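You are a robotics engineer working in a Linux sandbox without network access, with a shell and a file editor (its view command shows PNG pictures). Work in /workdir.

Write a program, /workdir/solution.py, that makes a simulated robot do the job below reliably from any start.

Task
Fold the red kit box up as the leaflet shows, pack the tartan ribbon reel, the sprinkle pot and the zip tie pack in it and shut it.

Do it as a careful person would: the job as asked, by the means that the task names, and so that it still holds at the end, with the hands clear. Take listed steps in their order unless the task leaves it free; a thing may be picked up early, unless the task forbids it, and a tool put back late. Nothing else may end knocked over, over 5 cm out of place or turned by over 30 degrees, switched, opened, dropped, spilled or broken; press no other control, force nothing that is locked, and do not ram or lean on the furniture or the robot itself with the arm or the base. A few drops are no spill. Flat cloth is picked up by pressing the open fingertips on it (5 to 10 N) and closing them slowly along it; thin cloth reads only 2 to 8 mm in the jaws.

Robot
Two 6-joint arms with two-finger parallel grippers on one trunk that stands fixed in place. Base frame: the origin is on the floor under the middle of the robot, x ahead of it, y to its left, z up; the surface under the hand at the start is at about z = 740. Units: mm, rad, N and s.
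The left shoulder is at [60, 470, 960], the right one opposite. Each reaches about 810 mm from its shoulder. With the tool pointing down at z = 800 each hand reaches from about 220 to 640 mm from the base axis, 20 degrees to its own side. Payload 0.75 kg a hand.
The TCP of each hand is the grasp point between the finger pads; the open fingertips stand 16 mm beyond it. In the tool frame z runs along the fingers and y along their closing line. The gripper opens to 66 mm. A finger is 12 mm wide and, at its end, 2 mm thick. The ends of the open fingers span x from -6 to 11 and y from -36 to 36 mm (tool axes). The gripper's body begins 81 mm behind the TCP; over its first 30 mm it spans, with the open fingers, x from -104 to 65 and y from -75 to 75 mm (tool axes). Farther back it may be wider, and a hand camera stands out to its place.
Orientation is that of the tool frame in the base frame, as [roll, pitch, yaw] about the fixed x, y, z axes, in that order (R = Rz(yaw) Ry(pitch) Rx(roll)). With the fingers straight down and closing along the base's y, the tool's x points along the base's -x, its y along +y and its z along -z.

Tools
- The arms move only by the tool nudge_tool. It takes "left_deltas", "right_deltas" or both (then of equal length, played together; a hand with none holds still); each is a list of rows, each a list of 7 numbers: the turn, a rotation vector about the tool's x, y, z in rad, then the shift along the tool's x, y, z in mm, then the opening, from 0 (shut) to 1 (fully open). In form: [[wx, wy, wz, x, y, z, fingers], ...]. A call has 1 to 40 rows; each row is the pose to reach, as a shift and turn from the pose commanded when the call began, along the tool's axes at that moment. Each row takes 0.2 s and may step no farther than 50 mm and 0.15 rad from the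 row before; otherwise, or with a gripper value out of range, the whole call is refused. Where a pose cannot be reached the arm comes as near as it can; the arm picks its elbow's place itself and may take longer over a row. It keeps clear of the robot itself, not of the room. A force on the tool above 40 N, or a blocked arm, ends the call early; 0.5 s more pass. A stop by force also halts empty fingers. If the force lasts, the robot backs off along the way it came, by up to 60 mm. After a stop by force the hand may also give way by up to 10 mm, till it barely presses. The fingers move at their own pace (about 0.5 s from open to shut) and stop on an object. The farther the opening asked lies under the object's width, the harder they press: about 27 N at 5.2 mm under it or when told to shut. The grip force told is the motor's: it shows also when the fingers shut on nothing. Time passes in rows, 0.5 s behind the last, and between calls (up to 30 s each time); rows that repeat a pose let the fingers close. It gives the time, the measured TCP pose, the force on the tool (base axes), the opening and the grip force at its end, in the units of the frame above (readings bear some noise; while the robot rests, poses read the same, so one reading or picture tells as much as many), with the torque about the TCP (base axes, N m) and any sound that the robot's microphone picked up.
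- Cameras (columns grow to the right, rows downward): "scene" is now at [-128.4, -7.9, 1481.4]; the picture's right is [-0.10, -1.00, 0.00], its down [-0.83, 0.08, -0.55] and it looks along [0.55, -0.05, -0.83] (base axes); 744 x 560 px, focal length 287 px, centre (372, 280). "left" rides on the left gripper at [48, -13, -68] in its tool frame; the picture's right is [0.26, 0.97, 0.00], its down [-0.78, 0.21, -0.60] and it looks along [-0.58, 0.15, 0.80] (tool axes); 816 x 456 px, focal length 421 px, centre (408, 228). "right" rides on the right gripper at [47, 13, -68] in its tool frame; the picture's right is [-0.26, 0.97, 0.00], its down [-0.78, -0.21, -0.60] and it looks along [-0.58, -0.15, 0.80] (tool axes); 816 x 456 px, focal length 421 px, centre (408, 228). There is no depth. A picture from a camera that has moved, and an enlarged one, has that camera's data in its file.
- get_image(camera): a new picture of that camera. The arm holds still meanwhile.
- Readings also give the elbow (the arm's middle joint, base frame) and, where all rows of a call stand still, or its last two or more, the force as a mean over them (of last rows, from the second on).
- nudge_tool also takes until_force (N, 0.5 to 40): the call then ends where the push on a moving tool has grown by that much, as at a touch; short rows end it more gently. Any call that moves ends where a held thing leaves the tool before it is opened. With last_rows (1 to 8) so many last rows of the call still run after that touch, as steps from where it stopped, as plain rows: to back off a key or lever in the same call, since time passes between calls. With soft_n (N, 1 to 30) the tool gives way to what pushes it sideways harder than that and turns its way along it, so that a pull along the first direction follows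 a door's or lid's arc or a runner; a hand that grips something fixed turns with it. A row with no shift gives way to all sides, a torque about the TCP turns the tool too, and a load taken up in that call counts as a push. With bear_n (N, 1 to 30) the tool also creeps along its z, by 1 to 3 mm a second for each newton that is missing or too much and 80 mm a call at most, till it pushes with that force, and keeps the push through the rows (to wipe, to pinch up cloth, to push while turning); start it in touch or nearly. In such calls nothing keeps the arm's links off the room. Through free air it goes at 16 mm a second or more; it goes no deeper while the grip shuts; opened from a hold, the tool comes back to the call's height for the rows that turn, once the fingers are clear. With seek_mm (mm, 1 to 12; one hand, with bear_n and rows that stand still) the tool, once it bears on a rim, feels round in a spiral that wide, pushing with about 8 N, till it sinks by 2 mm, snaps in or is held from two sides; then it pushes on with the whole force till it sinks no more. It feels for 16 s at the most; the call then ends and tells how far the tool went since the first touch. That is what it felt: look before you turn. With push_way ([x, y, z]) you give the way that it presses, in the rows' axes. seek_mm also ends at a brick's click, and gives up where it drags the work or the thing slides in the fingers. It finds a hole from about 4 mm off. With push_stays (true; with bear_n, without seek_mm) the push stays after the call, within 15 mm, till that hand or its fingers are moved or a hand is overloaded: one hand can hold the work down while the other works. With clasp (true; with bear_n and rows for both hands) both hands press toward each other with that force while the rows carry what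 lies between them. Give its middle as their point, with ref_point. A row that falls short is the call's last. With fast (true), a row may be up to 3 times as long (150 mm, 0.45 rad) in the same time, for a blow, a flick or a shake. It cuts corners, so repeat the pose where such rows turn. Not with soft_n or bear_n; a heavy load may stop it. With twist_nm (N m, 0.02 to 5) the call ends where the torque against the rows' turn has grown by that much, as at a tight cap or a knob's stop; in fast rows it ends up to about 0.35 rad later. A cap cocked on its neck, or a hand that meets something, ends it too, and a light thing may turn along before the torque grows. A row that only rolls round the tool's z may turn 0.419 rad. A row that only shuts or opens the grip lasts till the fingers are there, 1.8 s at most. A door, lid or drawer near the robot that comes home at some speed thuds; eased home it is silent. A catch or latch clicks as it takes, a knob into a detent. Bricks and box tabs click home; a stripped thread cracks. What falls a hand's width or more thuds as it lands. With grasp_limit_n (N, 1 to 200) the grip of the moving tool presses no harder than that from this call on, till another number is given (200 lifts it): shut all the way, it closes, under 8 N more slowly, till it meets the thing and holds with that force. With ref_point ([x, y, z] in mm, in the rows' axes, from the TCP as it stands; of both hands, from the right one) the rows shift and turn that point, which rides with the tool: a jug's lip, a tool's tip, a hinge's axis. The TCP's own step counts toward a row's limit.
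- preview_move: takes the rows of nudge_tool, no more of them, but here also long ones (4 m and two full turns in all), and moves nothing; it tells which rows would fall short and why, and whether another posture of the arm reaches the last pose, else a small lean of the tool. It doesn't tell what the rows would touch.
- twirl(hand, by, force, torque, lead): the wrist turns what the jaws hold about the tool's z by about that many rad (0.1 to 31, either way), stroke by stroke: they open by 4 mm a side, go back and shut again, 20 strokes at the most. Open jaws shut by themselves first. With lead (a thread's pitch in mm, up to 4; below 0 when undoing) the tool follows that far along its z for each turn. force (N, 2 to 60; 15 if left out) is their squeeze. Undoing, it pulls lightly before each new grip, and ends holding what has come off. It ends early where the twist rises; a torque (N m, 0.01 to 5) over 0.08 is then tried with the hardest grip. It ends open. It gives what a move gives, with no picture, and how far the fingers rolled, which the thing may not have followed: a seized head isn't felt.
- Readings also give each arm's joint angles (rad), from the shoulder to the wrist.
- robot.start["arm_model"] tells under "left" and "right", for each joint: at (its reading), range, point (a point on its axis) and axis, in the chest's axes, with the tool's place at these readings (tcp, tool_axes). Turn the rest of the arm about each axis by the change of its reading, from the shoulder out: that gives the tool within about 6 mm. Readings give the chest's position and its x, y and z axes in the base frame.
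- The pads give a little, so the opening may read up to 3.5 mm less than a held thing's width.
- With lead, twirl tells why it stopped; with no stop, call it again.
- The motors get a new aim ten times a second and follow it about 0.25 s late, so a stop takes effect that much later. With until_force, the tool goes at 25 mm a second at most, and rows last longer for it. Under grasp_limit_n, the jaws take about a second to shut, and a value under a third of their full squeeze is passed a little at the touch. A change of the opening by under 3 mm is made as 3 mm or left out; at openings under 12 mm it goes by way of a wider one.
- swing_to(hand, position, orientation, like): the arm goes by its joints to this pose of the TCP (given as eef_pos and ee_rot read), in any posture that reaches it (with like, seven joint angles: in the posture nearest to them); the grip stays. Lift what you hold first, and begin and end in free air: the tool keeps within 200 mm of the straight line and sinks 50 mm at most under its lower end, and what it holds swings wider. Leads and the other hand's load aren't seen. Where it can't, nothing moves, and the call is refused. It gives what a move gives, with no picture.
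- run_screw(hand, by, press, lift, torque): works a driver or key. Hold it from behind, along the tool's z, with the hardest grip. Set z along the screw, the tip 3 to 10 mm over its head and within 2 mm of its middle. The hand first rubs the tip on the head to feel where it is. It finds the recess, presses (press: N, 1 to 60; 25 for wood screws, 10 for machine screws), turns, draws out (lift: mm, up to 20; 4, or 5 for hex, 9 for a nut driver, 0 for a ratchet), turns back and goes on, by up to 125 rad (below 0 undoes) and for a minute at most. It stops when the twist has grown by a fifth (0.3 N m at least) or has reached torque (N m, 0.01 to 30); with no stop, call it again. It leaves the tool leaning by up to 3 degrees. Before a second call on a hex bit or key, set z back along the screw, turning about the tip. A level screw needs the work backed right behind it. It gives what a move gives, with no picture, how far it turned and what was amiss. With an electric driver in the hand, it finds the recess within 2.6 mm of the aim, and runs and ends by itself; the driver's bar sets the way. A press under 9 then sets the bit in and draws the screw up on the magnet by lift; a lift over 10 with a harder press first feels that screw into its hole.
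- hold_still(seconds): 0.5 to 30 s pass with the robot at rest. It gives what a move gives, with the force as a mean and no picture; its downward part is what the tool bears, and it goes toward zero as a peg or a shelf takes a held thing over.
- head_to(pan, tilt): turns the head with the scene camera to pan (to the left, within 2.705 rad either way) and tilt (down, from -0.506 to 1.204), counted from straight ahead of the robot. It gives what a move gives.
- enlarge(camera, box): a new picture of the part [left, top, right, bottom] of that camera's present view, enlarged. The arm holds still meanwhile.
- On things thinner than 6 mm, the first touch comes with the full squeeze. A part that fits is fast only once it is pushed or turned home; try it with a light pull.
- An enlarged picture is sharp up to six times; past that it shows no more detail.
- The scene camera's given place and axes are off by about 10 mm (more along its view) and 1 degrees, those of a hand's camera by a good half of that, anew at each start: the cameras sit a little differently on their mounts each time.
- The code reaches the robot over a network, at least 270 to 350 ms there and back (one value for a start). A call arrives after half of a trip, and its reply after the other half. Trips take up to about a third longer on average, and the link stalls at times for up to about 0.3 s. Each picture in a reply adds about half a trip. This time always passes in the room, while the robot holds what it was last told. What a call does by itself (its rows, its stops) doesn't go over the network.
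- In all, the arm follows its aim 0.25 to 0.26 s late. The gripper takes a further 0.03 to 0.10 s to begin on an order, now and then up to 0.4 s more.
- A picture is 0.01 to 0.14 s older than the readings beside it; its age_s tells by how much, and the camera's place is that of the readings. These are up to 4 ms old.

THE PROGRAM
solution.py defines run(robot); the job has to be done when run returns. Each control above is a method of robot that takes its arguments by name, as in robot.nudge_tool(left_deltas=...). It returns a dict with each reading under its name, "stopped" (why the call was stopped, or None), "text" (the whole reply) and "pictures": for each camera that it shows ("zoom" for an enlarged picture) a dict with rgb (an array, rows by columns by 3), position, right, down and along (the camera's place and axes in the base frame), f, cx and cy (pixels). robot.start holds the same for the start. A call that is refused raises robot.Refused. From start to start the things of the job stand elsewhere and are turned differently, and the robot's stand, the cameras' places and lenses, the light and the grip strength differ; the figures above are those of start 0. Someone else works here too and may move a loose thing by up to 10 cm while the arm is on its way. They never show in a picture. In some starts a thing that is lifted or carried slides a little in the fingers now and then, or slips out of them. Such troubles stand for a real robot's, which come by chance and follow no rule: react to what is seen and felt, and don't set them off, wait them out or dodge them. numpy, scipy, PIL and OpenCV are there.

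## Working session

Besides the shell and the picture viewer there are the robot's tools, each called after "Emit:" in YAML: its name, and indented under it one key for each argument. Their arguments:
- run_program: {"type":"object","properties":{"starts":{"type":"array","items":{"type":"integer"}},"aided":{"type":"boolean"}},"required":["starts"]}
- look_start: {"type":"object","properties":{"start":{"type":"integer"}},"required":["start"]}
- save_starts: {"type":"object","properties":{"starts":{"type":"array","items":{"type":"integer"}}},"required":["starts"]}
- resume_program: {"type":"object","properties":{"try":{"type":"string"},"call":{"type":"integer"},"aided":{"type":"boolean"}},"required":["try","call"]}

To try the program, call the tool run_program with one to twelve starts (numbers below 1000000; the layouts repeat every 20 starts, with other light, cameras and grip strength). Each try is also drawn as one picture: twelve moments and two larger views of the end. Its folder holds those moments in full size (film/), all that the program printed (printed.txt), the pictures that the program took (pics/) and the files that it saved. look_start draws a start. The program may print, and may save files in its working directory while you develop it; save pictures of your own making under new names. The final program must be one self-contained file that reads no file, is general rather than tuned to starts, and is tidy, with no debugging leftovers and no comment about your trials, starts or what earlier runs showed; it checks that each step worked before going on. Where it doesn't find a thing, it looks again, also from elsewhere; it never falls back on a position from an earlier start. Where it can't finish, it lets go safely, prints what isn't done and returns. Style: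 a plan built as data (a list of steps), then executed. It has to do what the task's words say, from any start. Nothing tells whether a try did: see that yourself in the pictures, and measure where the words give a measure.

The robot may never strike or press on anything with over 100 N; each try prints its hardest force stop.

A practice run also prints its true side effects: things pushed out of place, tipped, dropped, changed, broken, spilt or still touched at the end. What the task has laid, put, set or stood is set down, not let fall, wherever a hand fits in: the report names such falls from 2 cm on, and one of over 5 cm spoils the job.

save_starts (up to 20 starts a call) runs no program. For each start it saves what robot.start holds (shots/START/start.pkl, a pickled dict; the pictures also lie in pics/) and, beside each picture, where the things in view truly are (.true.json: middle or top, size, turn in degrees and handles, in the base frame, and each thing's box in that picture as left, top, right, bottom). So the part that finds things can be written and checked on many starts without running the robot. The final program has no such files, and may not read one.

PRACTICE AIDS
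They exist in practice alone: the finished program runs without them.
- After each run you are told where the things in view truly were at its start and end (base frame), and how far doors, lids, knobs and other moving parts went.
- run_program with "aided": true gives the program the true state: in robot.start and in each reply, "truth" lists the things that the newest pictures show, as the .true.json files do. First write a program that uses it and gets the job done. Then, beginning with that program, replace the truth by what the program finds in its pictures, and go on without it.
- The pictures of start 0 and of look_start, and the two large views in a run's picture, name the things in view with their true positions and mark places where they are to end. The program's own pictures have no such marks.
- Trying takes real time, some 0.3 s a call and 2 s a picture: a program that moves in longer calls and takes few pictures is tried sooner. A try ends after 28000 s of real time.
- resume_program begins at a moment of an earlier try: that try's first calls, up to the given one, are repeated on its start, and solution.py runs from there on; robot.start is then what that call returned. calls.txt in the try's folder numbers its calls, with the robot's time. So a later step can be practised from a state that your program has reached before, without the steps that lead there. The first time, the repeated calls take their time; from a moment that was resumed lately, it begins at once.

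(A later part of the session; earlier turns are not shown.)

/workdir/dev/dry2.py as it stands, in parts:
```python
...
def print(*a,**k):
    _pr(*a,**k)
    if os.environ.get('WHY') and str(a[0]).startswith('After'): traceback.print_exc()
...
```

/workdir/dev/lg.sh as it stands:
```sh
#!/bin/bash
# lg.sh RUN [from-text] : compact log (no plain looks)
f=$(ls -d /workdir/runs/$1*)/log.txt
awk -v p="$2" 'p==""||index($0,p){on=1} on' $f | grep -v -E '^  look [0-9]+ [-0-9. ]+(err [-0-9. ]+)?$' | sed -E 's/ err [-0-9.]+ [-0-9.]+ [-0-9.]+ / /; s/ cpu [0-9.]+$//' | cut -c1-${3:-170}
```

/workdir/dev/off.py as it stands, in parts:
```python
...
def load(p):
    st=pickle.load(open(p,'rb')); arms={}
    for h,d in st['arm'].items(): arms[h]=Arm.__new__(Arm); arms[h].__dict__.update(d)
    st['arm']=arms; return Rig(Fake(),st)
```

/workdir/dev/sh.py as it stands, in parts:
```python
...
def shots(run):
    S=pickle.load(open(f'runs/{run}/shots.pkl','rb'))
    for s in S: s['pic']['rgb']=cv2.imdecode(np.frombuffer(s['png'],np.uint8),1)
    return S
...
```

```bash
cd /workdir && bash dev/lg.sh 089_start105 "FOLD THE RIGHT SIDE" 130 | grep -v '!!' | grep -E 'FOLD|ls=|rs=|e=' | awk '!s[$0]++' | sed '/RAISE/,$d' | tail -22; sed -n '/TUCK THE INNER WALL IN try 0/,/TUCK THE INNER WALL IN try 2/p' runs/089_start105/detail.txt | sed -n '/plan 260/,$p' | cut -c1-120 | grep -v '!!'
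```

```text
FOLD THE RIGHT SIDE try 0 call 59 t 106
  look 79 445 -120 183.7 rs=89/90 rfe=-17/-18 rbe=-17/-18
FOLD THE RIGHT SIDE try 1 call 79 t 188
  look 105 406 -137 179.5 rs=97/97 rfe=-43/-43 rbe=-44/-44
FOLD THE LEFT SIDE try 0 call 105 t 260
  look 136 364 -138 179.3 ls=99/97 lfe=-45/-45 lbe?-30/-45
FOLD THE LEFT BACK EAR try 0 call 136 t 352
  look 156 385 -137 178.5 ls=93/91 lbe?-30/86
  look 158 385 -137 178.5 ls=93/91 lbe=86/86
FOLD THE LEFT FRONT EAR try 0 call 158 t 417
  look 183 378 -131 186.1 ls=87/86 lfe=76/74
FOLD THE LEFT FRONT EAR try 1 call 183 t 492
  look 193 378 -131 186.2 ls=88/86 lfe=93/91
FOLD THE RIGHT BACK EAR try 0 call 193 t 525
  look 204 378 -130 186.4 rs=92/92 rbe=88/87
FOLD THE RIGHT FRONT EAR try 0 call 204 t 561
  look 224 384 -140 180.4 rs=91/91 rfe=86/85
  plan 260 l 2.4 0 r 1.1 (20,65) cpu 1.6
261 nudg t708 | r8 at 15 61 55 short 0 1 -0 push 0 0 0 F -7 -8 -4 gap 60 grip 0.2
  look 262 360 -90 181.4 err 2.5 -2.3 -0.6 
263 nudg t710 | r2 at 15 63 22 short -0 -1 1 push 0 0 0 F -1 -3 4 gap 60 grip 0.0
264 nudg t712 | r7 at 17 65 3 short -1 -2 1 push 0 0 -15 F -3 -4 20 gap 59 grip 0.1
  look 265 360 -90 181.5 err 2.5 -2.5 -0.5 
266 nudg t716 | l14 at 1 -205 80 short -1 0 0 push 0 0 0 F 7 -8 2 gap 0 grip 21.7 | r0 at 17 64 3 short -1 -2 1 push 0 0
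267 nudg t725 | l40 at 0 -89 54 short -0 -9 -50 push 0 0 0 F 5 -6 9 gap 30 grip 2.8 | r0 at 17 65 2 short -1 -2 2 push 0
268 nudg t732 | l28 at 0 -98 5 short -0 -0 -1 push 0 0 0 F 10 -17 2 gap 10 grip 31.9 | r0 at 16 66 3 short -1 -3 1 push 
269 nudg t735 | l10 at 0 -98 5 short -0 -0 -1 push 0 0 0 F 9 -15 1 gap 11 grip 6.5 | r0 at 16 66 3 short -1 -3 1 push 0 
270 nudg t738 | l10 at 1 -98 4 short -1 -0 -0 push 0 0 0 F 8 -13 2 gap 11 grip 4.5 | r0 at 16 66 3 short -1 -3 1 push 0 
271 nudg t741 | l10 at 1 -98 4 short -1 -0 -0 push 0 0 0 F 7 -12 1 gap 11 grip 4.8 | r0 at 16 66 3 short -1 -3 1 push 0 
272 nudg t743 | l5 at -2 -100 7 short 2 2 -3 push 0 0 0 F -1 -1 8 gap 60 grip 0.1 | r0 at 16 66 3 short -0 -3 1 push 0 0
273 nudg t745 | l6 at 0 -99 75 short -0 1 1 push 0 0 0 F 1 -2 -6 gap 60 grip 0.1 | r0 at 16 66 3 short -1 -3 1 push 0 0 
  look 274 362 -93 181.0 err 3.3 -3.7 -0.6 wt?82/70 iw?98/109
275 nudg t750 | l16 at 0 -97 73 short -0 0 0 push 0 0 0 F -9 15 -3 gap 31 grip 0.0 | r0 at 18 63 3 short -1 -3 1 push 0 
276 nudg t751 | l3 at -0 -97 56 short 0 0 -1 push 0 0 0 F -3 2 5 gap 31 grip 0.0 | r0 at 18 63 3 short -1 -3 1 push 0 0 
277 nudg t754 | l6 at -0 -97 55 short 0 0 -1 push 0 0 -14 F -5 7 22 gap 31 grip 0.4 | r0 at 18 63 3 short -0 -4 1 push 0
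278 nudg t755 | l4 at -0 -97 55 short 0 0 -1 push 0 0 -20 F -2 3 25 gap 31 grip 0.2 | r0 at 18 63 3 short -0 -4 1 push 0
279 nudg t757 | l4 at -1 -97 55 short 1 1 -1 push 0 0 -26 F -10 16 34 gap 31 grip 0.1 | r0 at 18 63 3 short -0 -4 1 push
280 nudg t759 | l8 at -1 -97 79 short 1 1 0 push 0 0 0 F 1 -1 -5 gap 31 grip 0.1 | r0 at 18 63 3 short -1 -4 1 push 0 0 
  look 281 360 -92 181.1 err 1.4 -2.4 -0.5 fw=87/90 wt?82/70 iw?98/108
TUCK THE INNER WALL IN try 1 call 281 t 759
  plan 281 l 2.6 0 r 1.0 (20,65) cpu 0.2
282 nudg t764 | r6 at 16 63 27 short -1 -2 2 push 0 0 0 F 2 1 -7 gap 60 grip 0.1
283 nudg t765 | r1 at 16 63 24 short -0 0 -1 push 0 0 0 F -1 -4 4 gap 60 grip 0.1
284 nudg t767 | r6 at 16 64 3 short -1 -2 1 push 0 0 -15 F -1 -3 20 gap 59 grip 0.1
  look 285 361 -92 181.0 err 2.1 -2.6 -0.5 fw?87/52 wt?82/52 iw?98/64
286 nudg t769 | l1 at -3 -95 79 short 3 -1 -6 push 0 0 0 F -8 11 -2 gap 31 grip 0.0 | r0 at 17 64 3 short -1 -2 1 push 0
287 nudg t770 | l3 at -1 -97 55 short 1 0 0 push 0 0 0 F -1 -1 3 gap 31 grip 0.1 | r0 at 17 64 3 short -1 -2 1 push 0 0 
288 nudg t772 | l6 at -1 -97 53 short 1 1 1 push 0 0 -14 F 1 -1 18 gap 31 grip 0.0 | r0 at 17 64 3 short -1 -2 1 push 0 
289 nudg t774 | l4 at -1 -97 53 short 1 1 1 push 0 0 -20 F -1 2 23 gap 31 grip 0.2 | r0 at 17 64 3 short -1 -2 1 push 0 
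290 nudg t776 | l4 at -1 -98 53 short 1 1 1 push 0 0 -26 F -2 2 28 gap 31 grip 0.1 | r0 at 17 64 3 short -1 -2 1 push 0 
291 nudg t778 | l8 at -1 -97 79 short 1 1 0 push 0 0 0 F 1 -2 -6 gap 31 grip 0.0 | r0 at 17 64 3 short -1 -2 1 push 0 0 
  look 292 361 -92 181.0 err 2.4 -2.5 -0.6 fw=51/50 wt?82/53 iw?98/64
TUCK THE INNER WALL IN try 2 call 292 t 778
```

```bash
cd /workdir && sed -n '/TUCK THE INNER WALL IN try 0/,/TUCK THE INNER WALL IN try 2/p' runs/089_start117/detail.txt | sed -n '/plan 272/,$p' | cut -c1-170 | grep -v '!!' | head -34; python3 - <<'E'
import pickle
for r,ns in (('089_start105',(249,274,281,292)),('089_start117',(261,288))):
  A={}
  for s in pickle.load(open(f'runs/{r}/shots.pkl','rb')):
    for t in s['truth'] or []:
        if 'now' in t: A[''.join(w[0] for w in t['name'][12:].split())]=round(t['now'])
    if s['n'] in ns: print(r,s['n'],A)
E
```

```text
  plan 272 l 2.9 0 r 0.5 (20,65) cpu 1.6
273 nudg t720 | r7 at 15 63 56 short 1 0 -1 push 0 0 0 F -6 -9 -5 gap 60 grip 0.1
  look 274 361 -92 178.8 err 2.8 3.8 1.1 
275 nudg t722 | r2 at 16 64 24 short -0 -2 -1 push 0 0 0 F -1 -3 4 gap 60 grip 0.1
276 nudg t724 | r7 at 17 66 3 short -1 -3 1 push 0 0 -15 F -2 -2 19 gap 60 grip 0.1
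  look 277 361 -92 178.8 err 3.0 3.8 1.1 
278 nudg t728 | l14 at 1 -208 80 short -1 3 -0 push 0 0 0 F 6 -6 2 gap 0 grip 25.8 | r0 at 17 66 3 short -1 -3 1 push 0 0 -15 F -1 -2 23 gap 60 grip 0.0
279 nudg t738 | l40 at -0 -91 42 short 0 -7 -38 push 0 0 0 F 4 -8 11 gap 28 grip 1.2 | r0 at 17 66 3 short -1 -4 1 push 0 0 -15 F -0 -1 22 gap 60 grip 0.0
   # 280 ['stopped in row 16 (right hand): the force on the tool passed its limit at 40 N (the readings are from after the stop); the commanded pose is now the measured o
280 nudg t742 | l24 at 2 -88 4 short -2 -11 -0 push 0 0 0 F 0 -3 2 gap 27 grip 7.8 | r0 at 16 66 3 short -1 -4 1 push 0 0 -15 F 2 2 4 gap 60 grip 0.2
281 nudg t744 | l9 at -1 -78 65 short 3 -7 -16 push 0 0 0 F 0 1 -5 gap 66 grip 0.1 | r0 at 16 66 3 short -1 -4 1 push 0 0 -15 F 0 1 1 gap 60 grip 0.0
282 nudg t748 | r11 at 18 62 67 short 6 9 -19 push 0 0 0 F -6 -8 -5 gap 66 grip 0.0
283 nudg t752 | l17 at 47 -571 241 short -2 -1 3 push 0 0 0 F -8 0 3 gap 66 grip 0.0
284 swin t753 | l0 at 48 -572 243 short -3 0 2 push 0 0 0 F 1 -0 -4 gap 66 grip 0.1
285 nudg t762 | r40 at -17 426 226 short 40 43 18 push 0 0 0 F -4 0 -4 gap 66 grip 0.1
286 nudg t764 | r8 at 22 470 248 short 1 -1 -3 push 0 0 0 F -2 1 -6 gap 66 grip 0.0
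287 swin t765 | r0 at 24 469 248 short -0 -0 -3 push 0 0 0 F 1 -0 -5 gap 66 grip 0.2
  look 288 363 -102 178.5 err 3.2 3.4 0.9 fw=51/50 wt?8/55 iw?0/29
TUCK THE INNER WALL IN try 1 call 288 t 765
  plan 288 l 3.8 20 r 0.6 (0,65) cpu 0.2
289 nudg t770 | r14 at -5 62 53 short 1 -1 2 push 0 0 0 F 7 7 3 gap 60 grip 0.0
  look 290 363 -102 178.5 err 3.4 3.4 0.9 wt?8/55 iw?0/29
291 nudg t772 | r2 at -2 61 21 short -1 0 2 push 0 0 0 F -2 -2 4 gap 60 grip 0.1
292 nudg t774 | r7 at -2 62 4 short -1 -1 0 push 0 0 -15 F -5 -3 24 gap 60 grip 0.1
  look 293 363 -102 178.5 err 3.4 3.5 1.0 wt?8/55 iw?0/29
294 nudg t779 | l14 at 19 -206 79 short 1 0 1 push 0 0 0 F 5 -5 3 gap 0 grip 23.7 | r0 at -2 62 4 short -1 -1 0 push 0 0 -15 F -2 0 21 gap 60 grip 0.0
295 nudg t788 | l40 at 21 -88 63 short -1 -10 -59 push 0 0 0 F 9 -14 25 gap 53 grip 27.5 | r0 at -2 63 4 short -1 -1 0 push 0 0 -15 F -2 -1 19 gap 60 grip 0.1
   # 296 ['stopped in row 15 (left hand): the force on the tool passed its limit at 42 N (the readings are from after the stop); the commanded pose is now the measured on
296 nudg t791 | l26 at 21 -73 53 short -1 -26 -49 push 0 0 0 F 4 -6 1 gap 53 grip 26.6 | r0 at -2 62 3 short -1 -1 1 push 0 0 -15 F 2 2 5 gap 60 grip 0.1
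297 nudg t794 | l9 at 19 -68 114 short 3 -4 -16 push 0 0 0 F 0 -0 -5 gap 66 grip 0.1 | r0 at -2 62 4 short -1 -1 0 push 0 0 -15 F -0 0 0 gap 60 grip 0.0
298 nudg t797 | r11 at -3 60 68 short 8 9 -20 push 0 0 0 F -7 -8 -5 gap 66 grip 0.1
299 nudg t802 | l18 at 51 -581 245 short -0 -0 -1 push 0 0 0 F -8 -0 3 gap 66 grip 0.0
300 swin t802 | l0 at 52 -581 245 short -1 0 -1 push 0 0 0 F -0 -1 -3 gap 66 grip 0.0
301 nudg t806 | r15 at 27 459 247 short -4 -1 -3 push 0 0 0 F -10 2 0 gap 66 grip 0.0
089_start105 249 {'lf': 0, 'rlw': 0, 'l': 0, 'rbe': 87, 'llw': 0, 'bw': 0, 'rs': 90, 'rfe': 85, 'fw': 34, 'wt': 8, 'ls': 86, 'iw': 1, 'lbe': 86, 'lfe': 91}
089_start105 274 {'lf': 0, 'rlw': 0, 'l': 0, 'rbe': 87, 'llw': 0, 'bw': 0, 'rs': 90, 'rfe': 90, 'fw': 90, 'wt': 70, 'ls': 90, 'iw': 109, 'lbe': 86, 'lfe': 90}
089_start105 281 {'lf': 0, 'rlw': 0, 'l': 0, 'rbe': 87, 'llw': 0, 'bw': 0, 'rs': 90, 'rfe': 90, 'fw': 90, 'wt': 70, 'ls': 90, 'iw': 108, 'lbe': 86, 'lfe': 90}
089_start105 292 {'lf': 0, 'rlw': 0, 'l': 0, 'rbe': 87, 'llw': 0, 'bw': 0, 'rs': 91, 'rfe': 88, 'fw': 50, 'wt': 53, 'ls': 90, 'iw': 64, 'lbe': 86, 'lfe': 89}
089_start117 261 {'llw': 0, 'lbe': 84, 'l': 0, 'bw': 0, 'iw': 1, 'wt': 8, 'lfe': 84, 'fw': 34, 'ls': 89, 'rfe': 85, 'rs': 88, 'lf': 0, 'rbe': 87, 'rlw': 0}
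089_start117 288 {'llw': 0, 'lbe': 84, 'l': 0, 'bw': 0, 'iw': 1, 'wt': 8, 'lfe': 84, 'fw': 32, 'ls': 89, 'rfe': 85, 'rs': 88, 'lf': 0, 'rbe': 86, 'rlw': 0}
```

```bash
cd /workdir && sed -n '/TUCK THE INNER WALL IN try 2/,/TUCK THE INNER WALL IN try 4/p' runs/089_start105/detail.txt | cut -c1-125 | grep -v '!!' | grep -v -E 'swin|gap 66' | head -34; cat runs/089_start105/calls.txt | sed -n 298,302p | cut -c1-200; for s in 119 112 101 104 103 106 111; do echo == $s; sed -n '/TUCK THE INNER/,/LIFT THE LID/p' runs/089_start$s/detail.txt | grep -A8 ' l40 at ' | grep -v '| r40'| cut -c1-100 | grep -E 'l40|l2[0-9]|look|click' | head -5; done
```

```text
TUCK THE INNER WALL IN try 2 call 292 t 778
  plan 292 l 2.7 0 r 1.0 (20,65) cpu 0.2
293 nudg t782 | r6 at 18 66 27 short -1 -3 2 push 0 0 0 F 2 1 -7 gap 60 grip 0.1
294 nudg t783 | r1 at 14 64 22 short 1 -1 1 push 0 0 0 F 4 5 4 gap 60 grip 0.1
295 nudg t785 | r6 at 15 64 3 short 1 -2 1 push 0 0 -15 F -1 -0 18 gap 60 grip 0.0
  look 296 361 -93 181.0 err 2.5 -2.6 -0.5 wt=82/53 iw?98/64
297 nudg t792 | l26 at -1 -128 99 short 1 1 1 push 0 0 0 F -8 8 -5 gap 62 grip 0.0 | r0 at 15 63 3 short 1 -2 1 push 0 0 -15 
   # 298 ['stopped in row 35 (left hand): the force on the tool passed its limit at 40 N (the readings are from after the sto
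298 nudg t799 | l40 at 0 -83 51 short -0 -16 -47 push 0 0 0 F -8 11 7 gap 35 grip 2.6 | r0 at 14 64 3 short 1 -2 1 push 0 0 -
  look 306 362 -94 181.0 err 1.9 -3.0 -0.3 fw=55/52 wt?82/53 iw?98/64
TUCK THE INNER WALL IN try 3 call 306 t 823
  plan 306 l 3.1 0 r 1.1 (20,65) cpu 0.2
307 nudg t834 | r40 at -24 129 86 short 40 -66 -31 push 0 0 0 F 7 5 2 gap 60 grip 0.2
308 nudg t836 | r7 at 15 64 54 short 0 -1 1 push 0 0 0 F 6 7 2 gap 60 grip 0.1
  look 309 362 -94 180.9 err 2.2 -2.3 -0.5 wt=82/53 iw?98/64
310 nudg t838 | r2 at 16 64 22 short -1 -0 1 push 0 0 0 F -3 -3 3 gap 60 grip 0.0
311 nudg t840 | r7 at 17 64 3 short -1 -1 1 push 0 0 -15 F -1 -3 25 gap 60 grip 0.0
  look 312 362 -94 180.9 err 2.0 -2.2 -0.6 wt=82/53 iw?98/64
313 nudg t845 | l16 at 0 -128 100 short -0 -0 0 push 0 0 0 F 7 -8 3 gap 62 grip 0.1 | r0 at 17 64 3 short -2 -1 1 push 0 0 -1
   # 314 ['stopped in row 34 (left hand): the force on the tool passed its limit at 40 N (the readings are from after the sto
314 nudg t852 | l40 at 2 -83 51 short -2 -15 -47 push 0 0 0 F -8 14 8 gap 35 grip 2.4 | r0 at 17 65 3 short -1 -2 1 push 0 0 
  look 322 363 -95 181.0 err 2.1 -2.8 -0.5 fw=54/52 wt?82/53 iw?98/64
TUCK THE INNER WALL IN try 4 call 322 t 876
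298 799.4 s nudge_tool
299 802.1 s nudge_tool
300 805.3 s nudge_tool
301 809.6 s nudge_tool
302 810.7 s swing_to
== 119
284 nudg t735 | l40 at 20 -89 57 short 0 -10 -53 push 0 0 0 F 3 -9 10 gap 33 grip 3.1 | r0 at 20 63 
285 nudg t741 | l29 at 20 -100 5 short 0 2 -1 push 0 0 0 F 3 -13 3 gap 11 grip 27.9 | r0 at 20 64 4 
  look 291 319 -129 182.9 err -1.0 -2.5 0.4 
== 112
307 nudg t782 | l40 at 19 -91 51 short 1 -8 -47 push 0 0 0 F 4 -6 8 gap 30 grip 2.5 | r0 at -2 63 3 
308 nudg t788 | l28 at 20 -99 5 short 0 1 -1 push 0 0 0 F 11 -21 3 gap 11 grip 19.4 | r0 at -2 63 3 
  look 314 331 -116 178.3 err -4.9 -0.8 0.0 
== 101
264 nudg t690 | l40 at -0 -89 54 short 0 -10 -50 push 0 0 0 F 3 -7 9 gap 30 grip 2.5 | r0 at 17 66 3
265 nudg t696 | l28 at 2 -97 6 short -2 -2 -2 push 0 0 0 F 1 -2 4 gap 10 grip 30.3 | r0 at 17 66 3 s
  look 271 363 -92 181.7 err 2.7 0.3 -0.7 wt=82/76 iw?98/103
== 104
254 nudg t675 | l40 at -0 -90 51 short 0 -8 -47 push 0 0 0 F 3 -7 11 gap 27 grip 3.2 | r0 at 19 65 3
255 nudg t681 | l26 at -1 -99 7 short 1 1 -3 push 0 0 0 F -2 2 8 gap 11 grip 20.9 | r0 at 18 65 3 sh
   # 258 ['heard: click, click']
  look 261 360 -91 180.4 err 5.8 -1.5 -0.5 
== 103
254 nudg t674 | l40 at -0 -94 45 short 0 -5 -41 push 0 0 0 F 2 -7 8 gap 26 grip 2.1 | r0 at 16 66 3 
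255 nudg t680 | l26 at -2 -98 11 short 2 -1 -7 push 0 0 0 F 4 -8 8 gap 10 grip 31.3 | r0 at 16 66 3 
   # 257 ['heard: click, click']
  look 261 362 -92 180.5 err 1.0 2.3 0.4 lbe?96/86
== 106
237 nudg t604 | l40 at -1 -91 47 short 1 -8 -43 push 0 0 0 F 6 -9 14 gap 26 grip 4.2 | r0 at 15 64 4
238 nudg t610 | l24 at -1 -99 5 short 1 1 -1 push 0 0 0 F 4 -10 4 gap 11 grip 18.0 | r0 at 15 65 3 s
  look 244 362 -92 179.5 err 7.7 2.2 0.6 lfe?104/90
== 111
286 nudg t764 | l40 at 0 -91 48 short -0 -8 -44 push 0 0 0 F 6 -10 15 gap 25 grip 3.8 | r0 at 16 67 
287 nudg t770 | l24 at -2 -98 10 short 2 -1 -6 push 0 0 0 F -4 2 10 gap 10 grip 32.4 | r0 at 16 68 3
  look 293 364 -90 179.0 err 0.1 2.6 0.8 lfe?104/90
```

```bash
cd /workdir; cat dev/x_tuckdbg.py; ls runs/089_start105/state_* runs/089_start117/state_* | tr '\n' ' '; sed -n '/^def follow/,/^def search/p' src/d_sight.py; sed -n '137,190p' src/d_sight.py
```

```text
def _show(job,tag):
    job.zoom(apply(job.box,[(-110,-160,0),(110,-160,60),(-110,-40,60),(110,-40,0)]),4); A=_TR['A']
    LOG('  T',_N[0],tag,' '.join('%s=%.1f'%(_ab(n),A[n]) for n in (*FRONT,'left side','right side')),'tip',apply(inv(job.box)@job.where('left'),tip()).round(0),'short',shortfall(job,'left').round(0),'F',(job.box[:3,:3].T@job.reading('left','wrist_force')).round(0),'gap',job.reading('left','opening'),'grip',job.reading('left','grasp_force'))
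def roll_down(job, keys):
    reach(job,'left',keys); LOG('tool z',keys[5].T[:3,2].round(2).tolist(),job.arms['left'].q.round(2).tolist()); _show(job,'start')
    for i,k in enumerate(keys[1:-3]):
        try: stroke(job,'left',[k])
        except Stuck: _show(job,'stop'); break
        if i>2: _show(job,i)
    raise _Enough()
_ex=execute
def EXTRA(job):
    job.attempt=1; _att(job,[s for s in make_plan(job) if 'tuck' in s.text][0])
runs/089_start105/state_0.pkl runs/089_start105/state_105.pkl runs/089_start105/state_136.pkl runs/089_start105/state_158.pkl runs/089_start105/state_183.pkl runs/089_start105/state_193.pkl runs/089_start105/state_204.pkl runs/089_start105/state_224.pkl runs/089_start105/state_249.pkl runs/089_start105/state_281.pkl runs/089_start105/state_292.pkl runs/089_start105/state_306.pkl runs/089_start105/state_322.pkl runs/089_start105/state_59.pkl runs/089_start105/state_79.pkl runs/089_start117/state_0.pkl runs/089_start117/state_129.pkl runs/089_start117/state_150.pkl runs/089_start117/state_171.pkl runs/089_start117/state_195.pkl runs/089_start117/state_219.pkl runs/089_start117/state_261.pkl runs/089_start117/state_288.pkl runs/089_start117/state_303.pkl runs/089_start117/state_318.pkl runs/089_start117/state_333.pkl runs/089_start117/state_59.pkl runs/089_start117/state_95.pkl def follow(view, camera, angles, guesses):
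    """Fits the box to a view; guesses gives the range in which to look for some creases.

    If the first of these isn't found, they are gone through again, and then from their lowest.
    """
    def scan(start):
        fit = view.refine(camera, start, SLIDING, 0.7, (24, 12, 6, 3))
        for name, (low, high) in guesses.items():
            step = 1.2 if name in BACK[:2] else 3
            tries = [{**fit.angles, name: a} for a in np.arange(low, high + step, step)]
            best = max(tries, key=lambda guess: view.judge(fit.camera, guess, 3)[0])
            fit = view.refine(fit.camera, best, SLIDING, slack, (8, 4))
        return view.refine(fit.camera, fit.angles, SLIDING, slack, (6, 3, 3))

    slack = np.array([15 if name in guesses else 0.7 for name in HINGES])
    found = scan(angles)
    for start in (found.angles, {name: span[0] for name, span in guesses.items()}):
        if not shows(found.seen, guesses):
            found = max(found, scan({**angles, **start}), key=lambda fit: fit.score)
    return found


def shows(seen, guesses):
    """Whether the crease that matters, the first of the guesses, is among those seen."""
    return seen >= set(list(guesses)[:1])


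def search(view, angles, near, yaws):
    def judge(self, camera, angles, reach=2):
        """How well a guess explains the picture, and the share of its edges that are there."""
        edges = self.edges(camera, angles)
        if not len(edges.panel):
            return -np.inf, 0
        _, good, shown = self.profiles(edges, reach)
        found = (good[:, 1:-1].any(1) & shown).sum()
        area = cv2.mean(self.card, edges.mask)[0] * cv2.countNonZero(edges.mask)
        scale = self.f / norm(camera[:3, 3])
        return found - 0.45 * shown.sum() + area / (60 * scale ** 2), found / max(shown.sum(), 40)

    def refine(self, camera, angles, slack, hinge_slack, reaches):
        """Fits the camera's pose in the box frame and the creases to the picture's edges.

        slack says how far the box may turn (rad) and shift, hinge_slack how far a crease may.
        """
        prior = np.r_[slack, np.radians(np.ones(len(HINGES)) * hinge_slack) + 1e-6]
        total, doubt, angles = np.zeros(len(prior)), prior, dict(angles)
        for reach in reaches:
            found = self.match(self.edges(camera, angles), reach)
            if len(found.panel) < 12:
                break
            F = places(angles)
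            P = np.einsum('nij,nj->ni', F[found.panel, :3, :3], found.point) + F[found.panel, :3, 3]
            d = (P - camera[:3, 3]) @ camera[:3, :3]
            slope = np.c_[found.normal, -(found.normal * d[:, :2]).sum(1) / d[:, 2]]
            slope = self.f * slope / d[:, 2:] @ camera[:3, :3].T
            J = [np.cross(P, slope), slope]
            for j, name in enumerate(HINGES):
                lever = P - apply(F[j + 1], PANELS[name].hinge)
                axis = F[j + 1, :3, :3] @ cross(PANELS[name].way, UP)
                J.append((np.cross(lever, slope) @ axis * CARRIED[found.panel, j])[:, None])
            J = np.hstack(J) * prior
            error = ((found.pixel - self.project(camera, P)) * found.normal).sum(1)
            step = np.zeros(len(prior))
            for width in np.geomspace(reach, max(reach / 5, 0.7), 6):
                weighted = J.T / (1 + ((error - J @ step) / width) ** 2) ** 2 / (2 * width) ** 2
                covariance = np.linalg.inv(weighted @ J + np.eye(len(prior)))
                step = covariance @ (weighted @ error - total)
            total, doubt = total + step, np.sqrt(np.diag(covariance)) * prior
            camera = inv(twist(step[:6] * prior[:6])) @ camera
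            for name, change in zip(HINGES, np.degrees(step[6:] * prior[6:])):
                angles[name] += change
        score, share = self.judge(camera, angles)
        edges = self.edges(camera, angles)
        support = CARRIED[self.match(edges, 2).panel].sum(0) / (CARRIED[edges.panel].sum(0) + 4)
        seen = {name for name, d, s in zip(HINGES, np.degrees(doubt[6:]), support)
                if d < 3 and s > 0.35}
        return Fit(camera, angles, seen, share, score)


SLIDING = np.array([.001, .001, .05, 12, 12, .3])
PLAN_X, PLAN_Y = np.mgrid[40:860:5.0, -880:640:5.0]
```

```bash
cd /workdir && wc -l src/*.py && cat mk.sh
```

```text
   132 src/a_base.py
   119 src/b_arm.py
   113 src/c_box.py
   240 src/d_sight.py
    77 src/e_table.py
   183 src/f_rig.py
   397 src/g_plan.py
   197 src/h_calib.py
   314 src/i_walls.py
   191 src/j_lid.py
   177 src/k_items.py
    94 src/z_run.py
  2234 total
#!/bin/bash
# mk.sh final | mk.sh dev [STOP text] [state.pkl] [extra.py]
cd /workdir
python3 - "$@" <<'PY'
import sys,glob,base64
a=sys.argv[1:]+['']*4
s='\n\n'.join(open(f).read().rstrip('\n')+'\n' for f in sorted(glob.glob('src/[a-z]_*.py')))
if a[0]=='dev':
    s+="\nSTOP=%r\nSTATE=%r\n"%(a[1],base64.b64encode(open(a[2],'rb').read()).decode() if a[2] else '')+open('dev/harness.py').read()+(open(a[3]).read() if a[3] else '')
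open('solution.py','w').write(s)
PY
python3 -c "import solution" && wc -l solution.py
```

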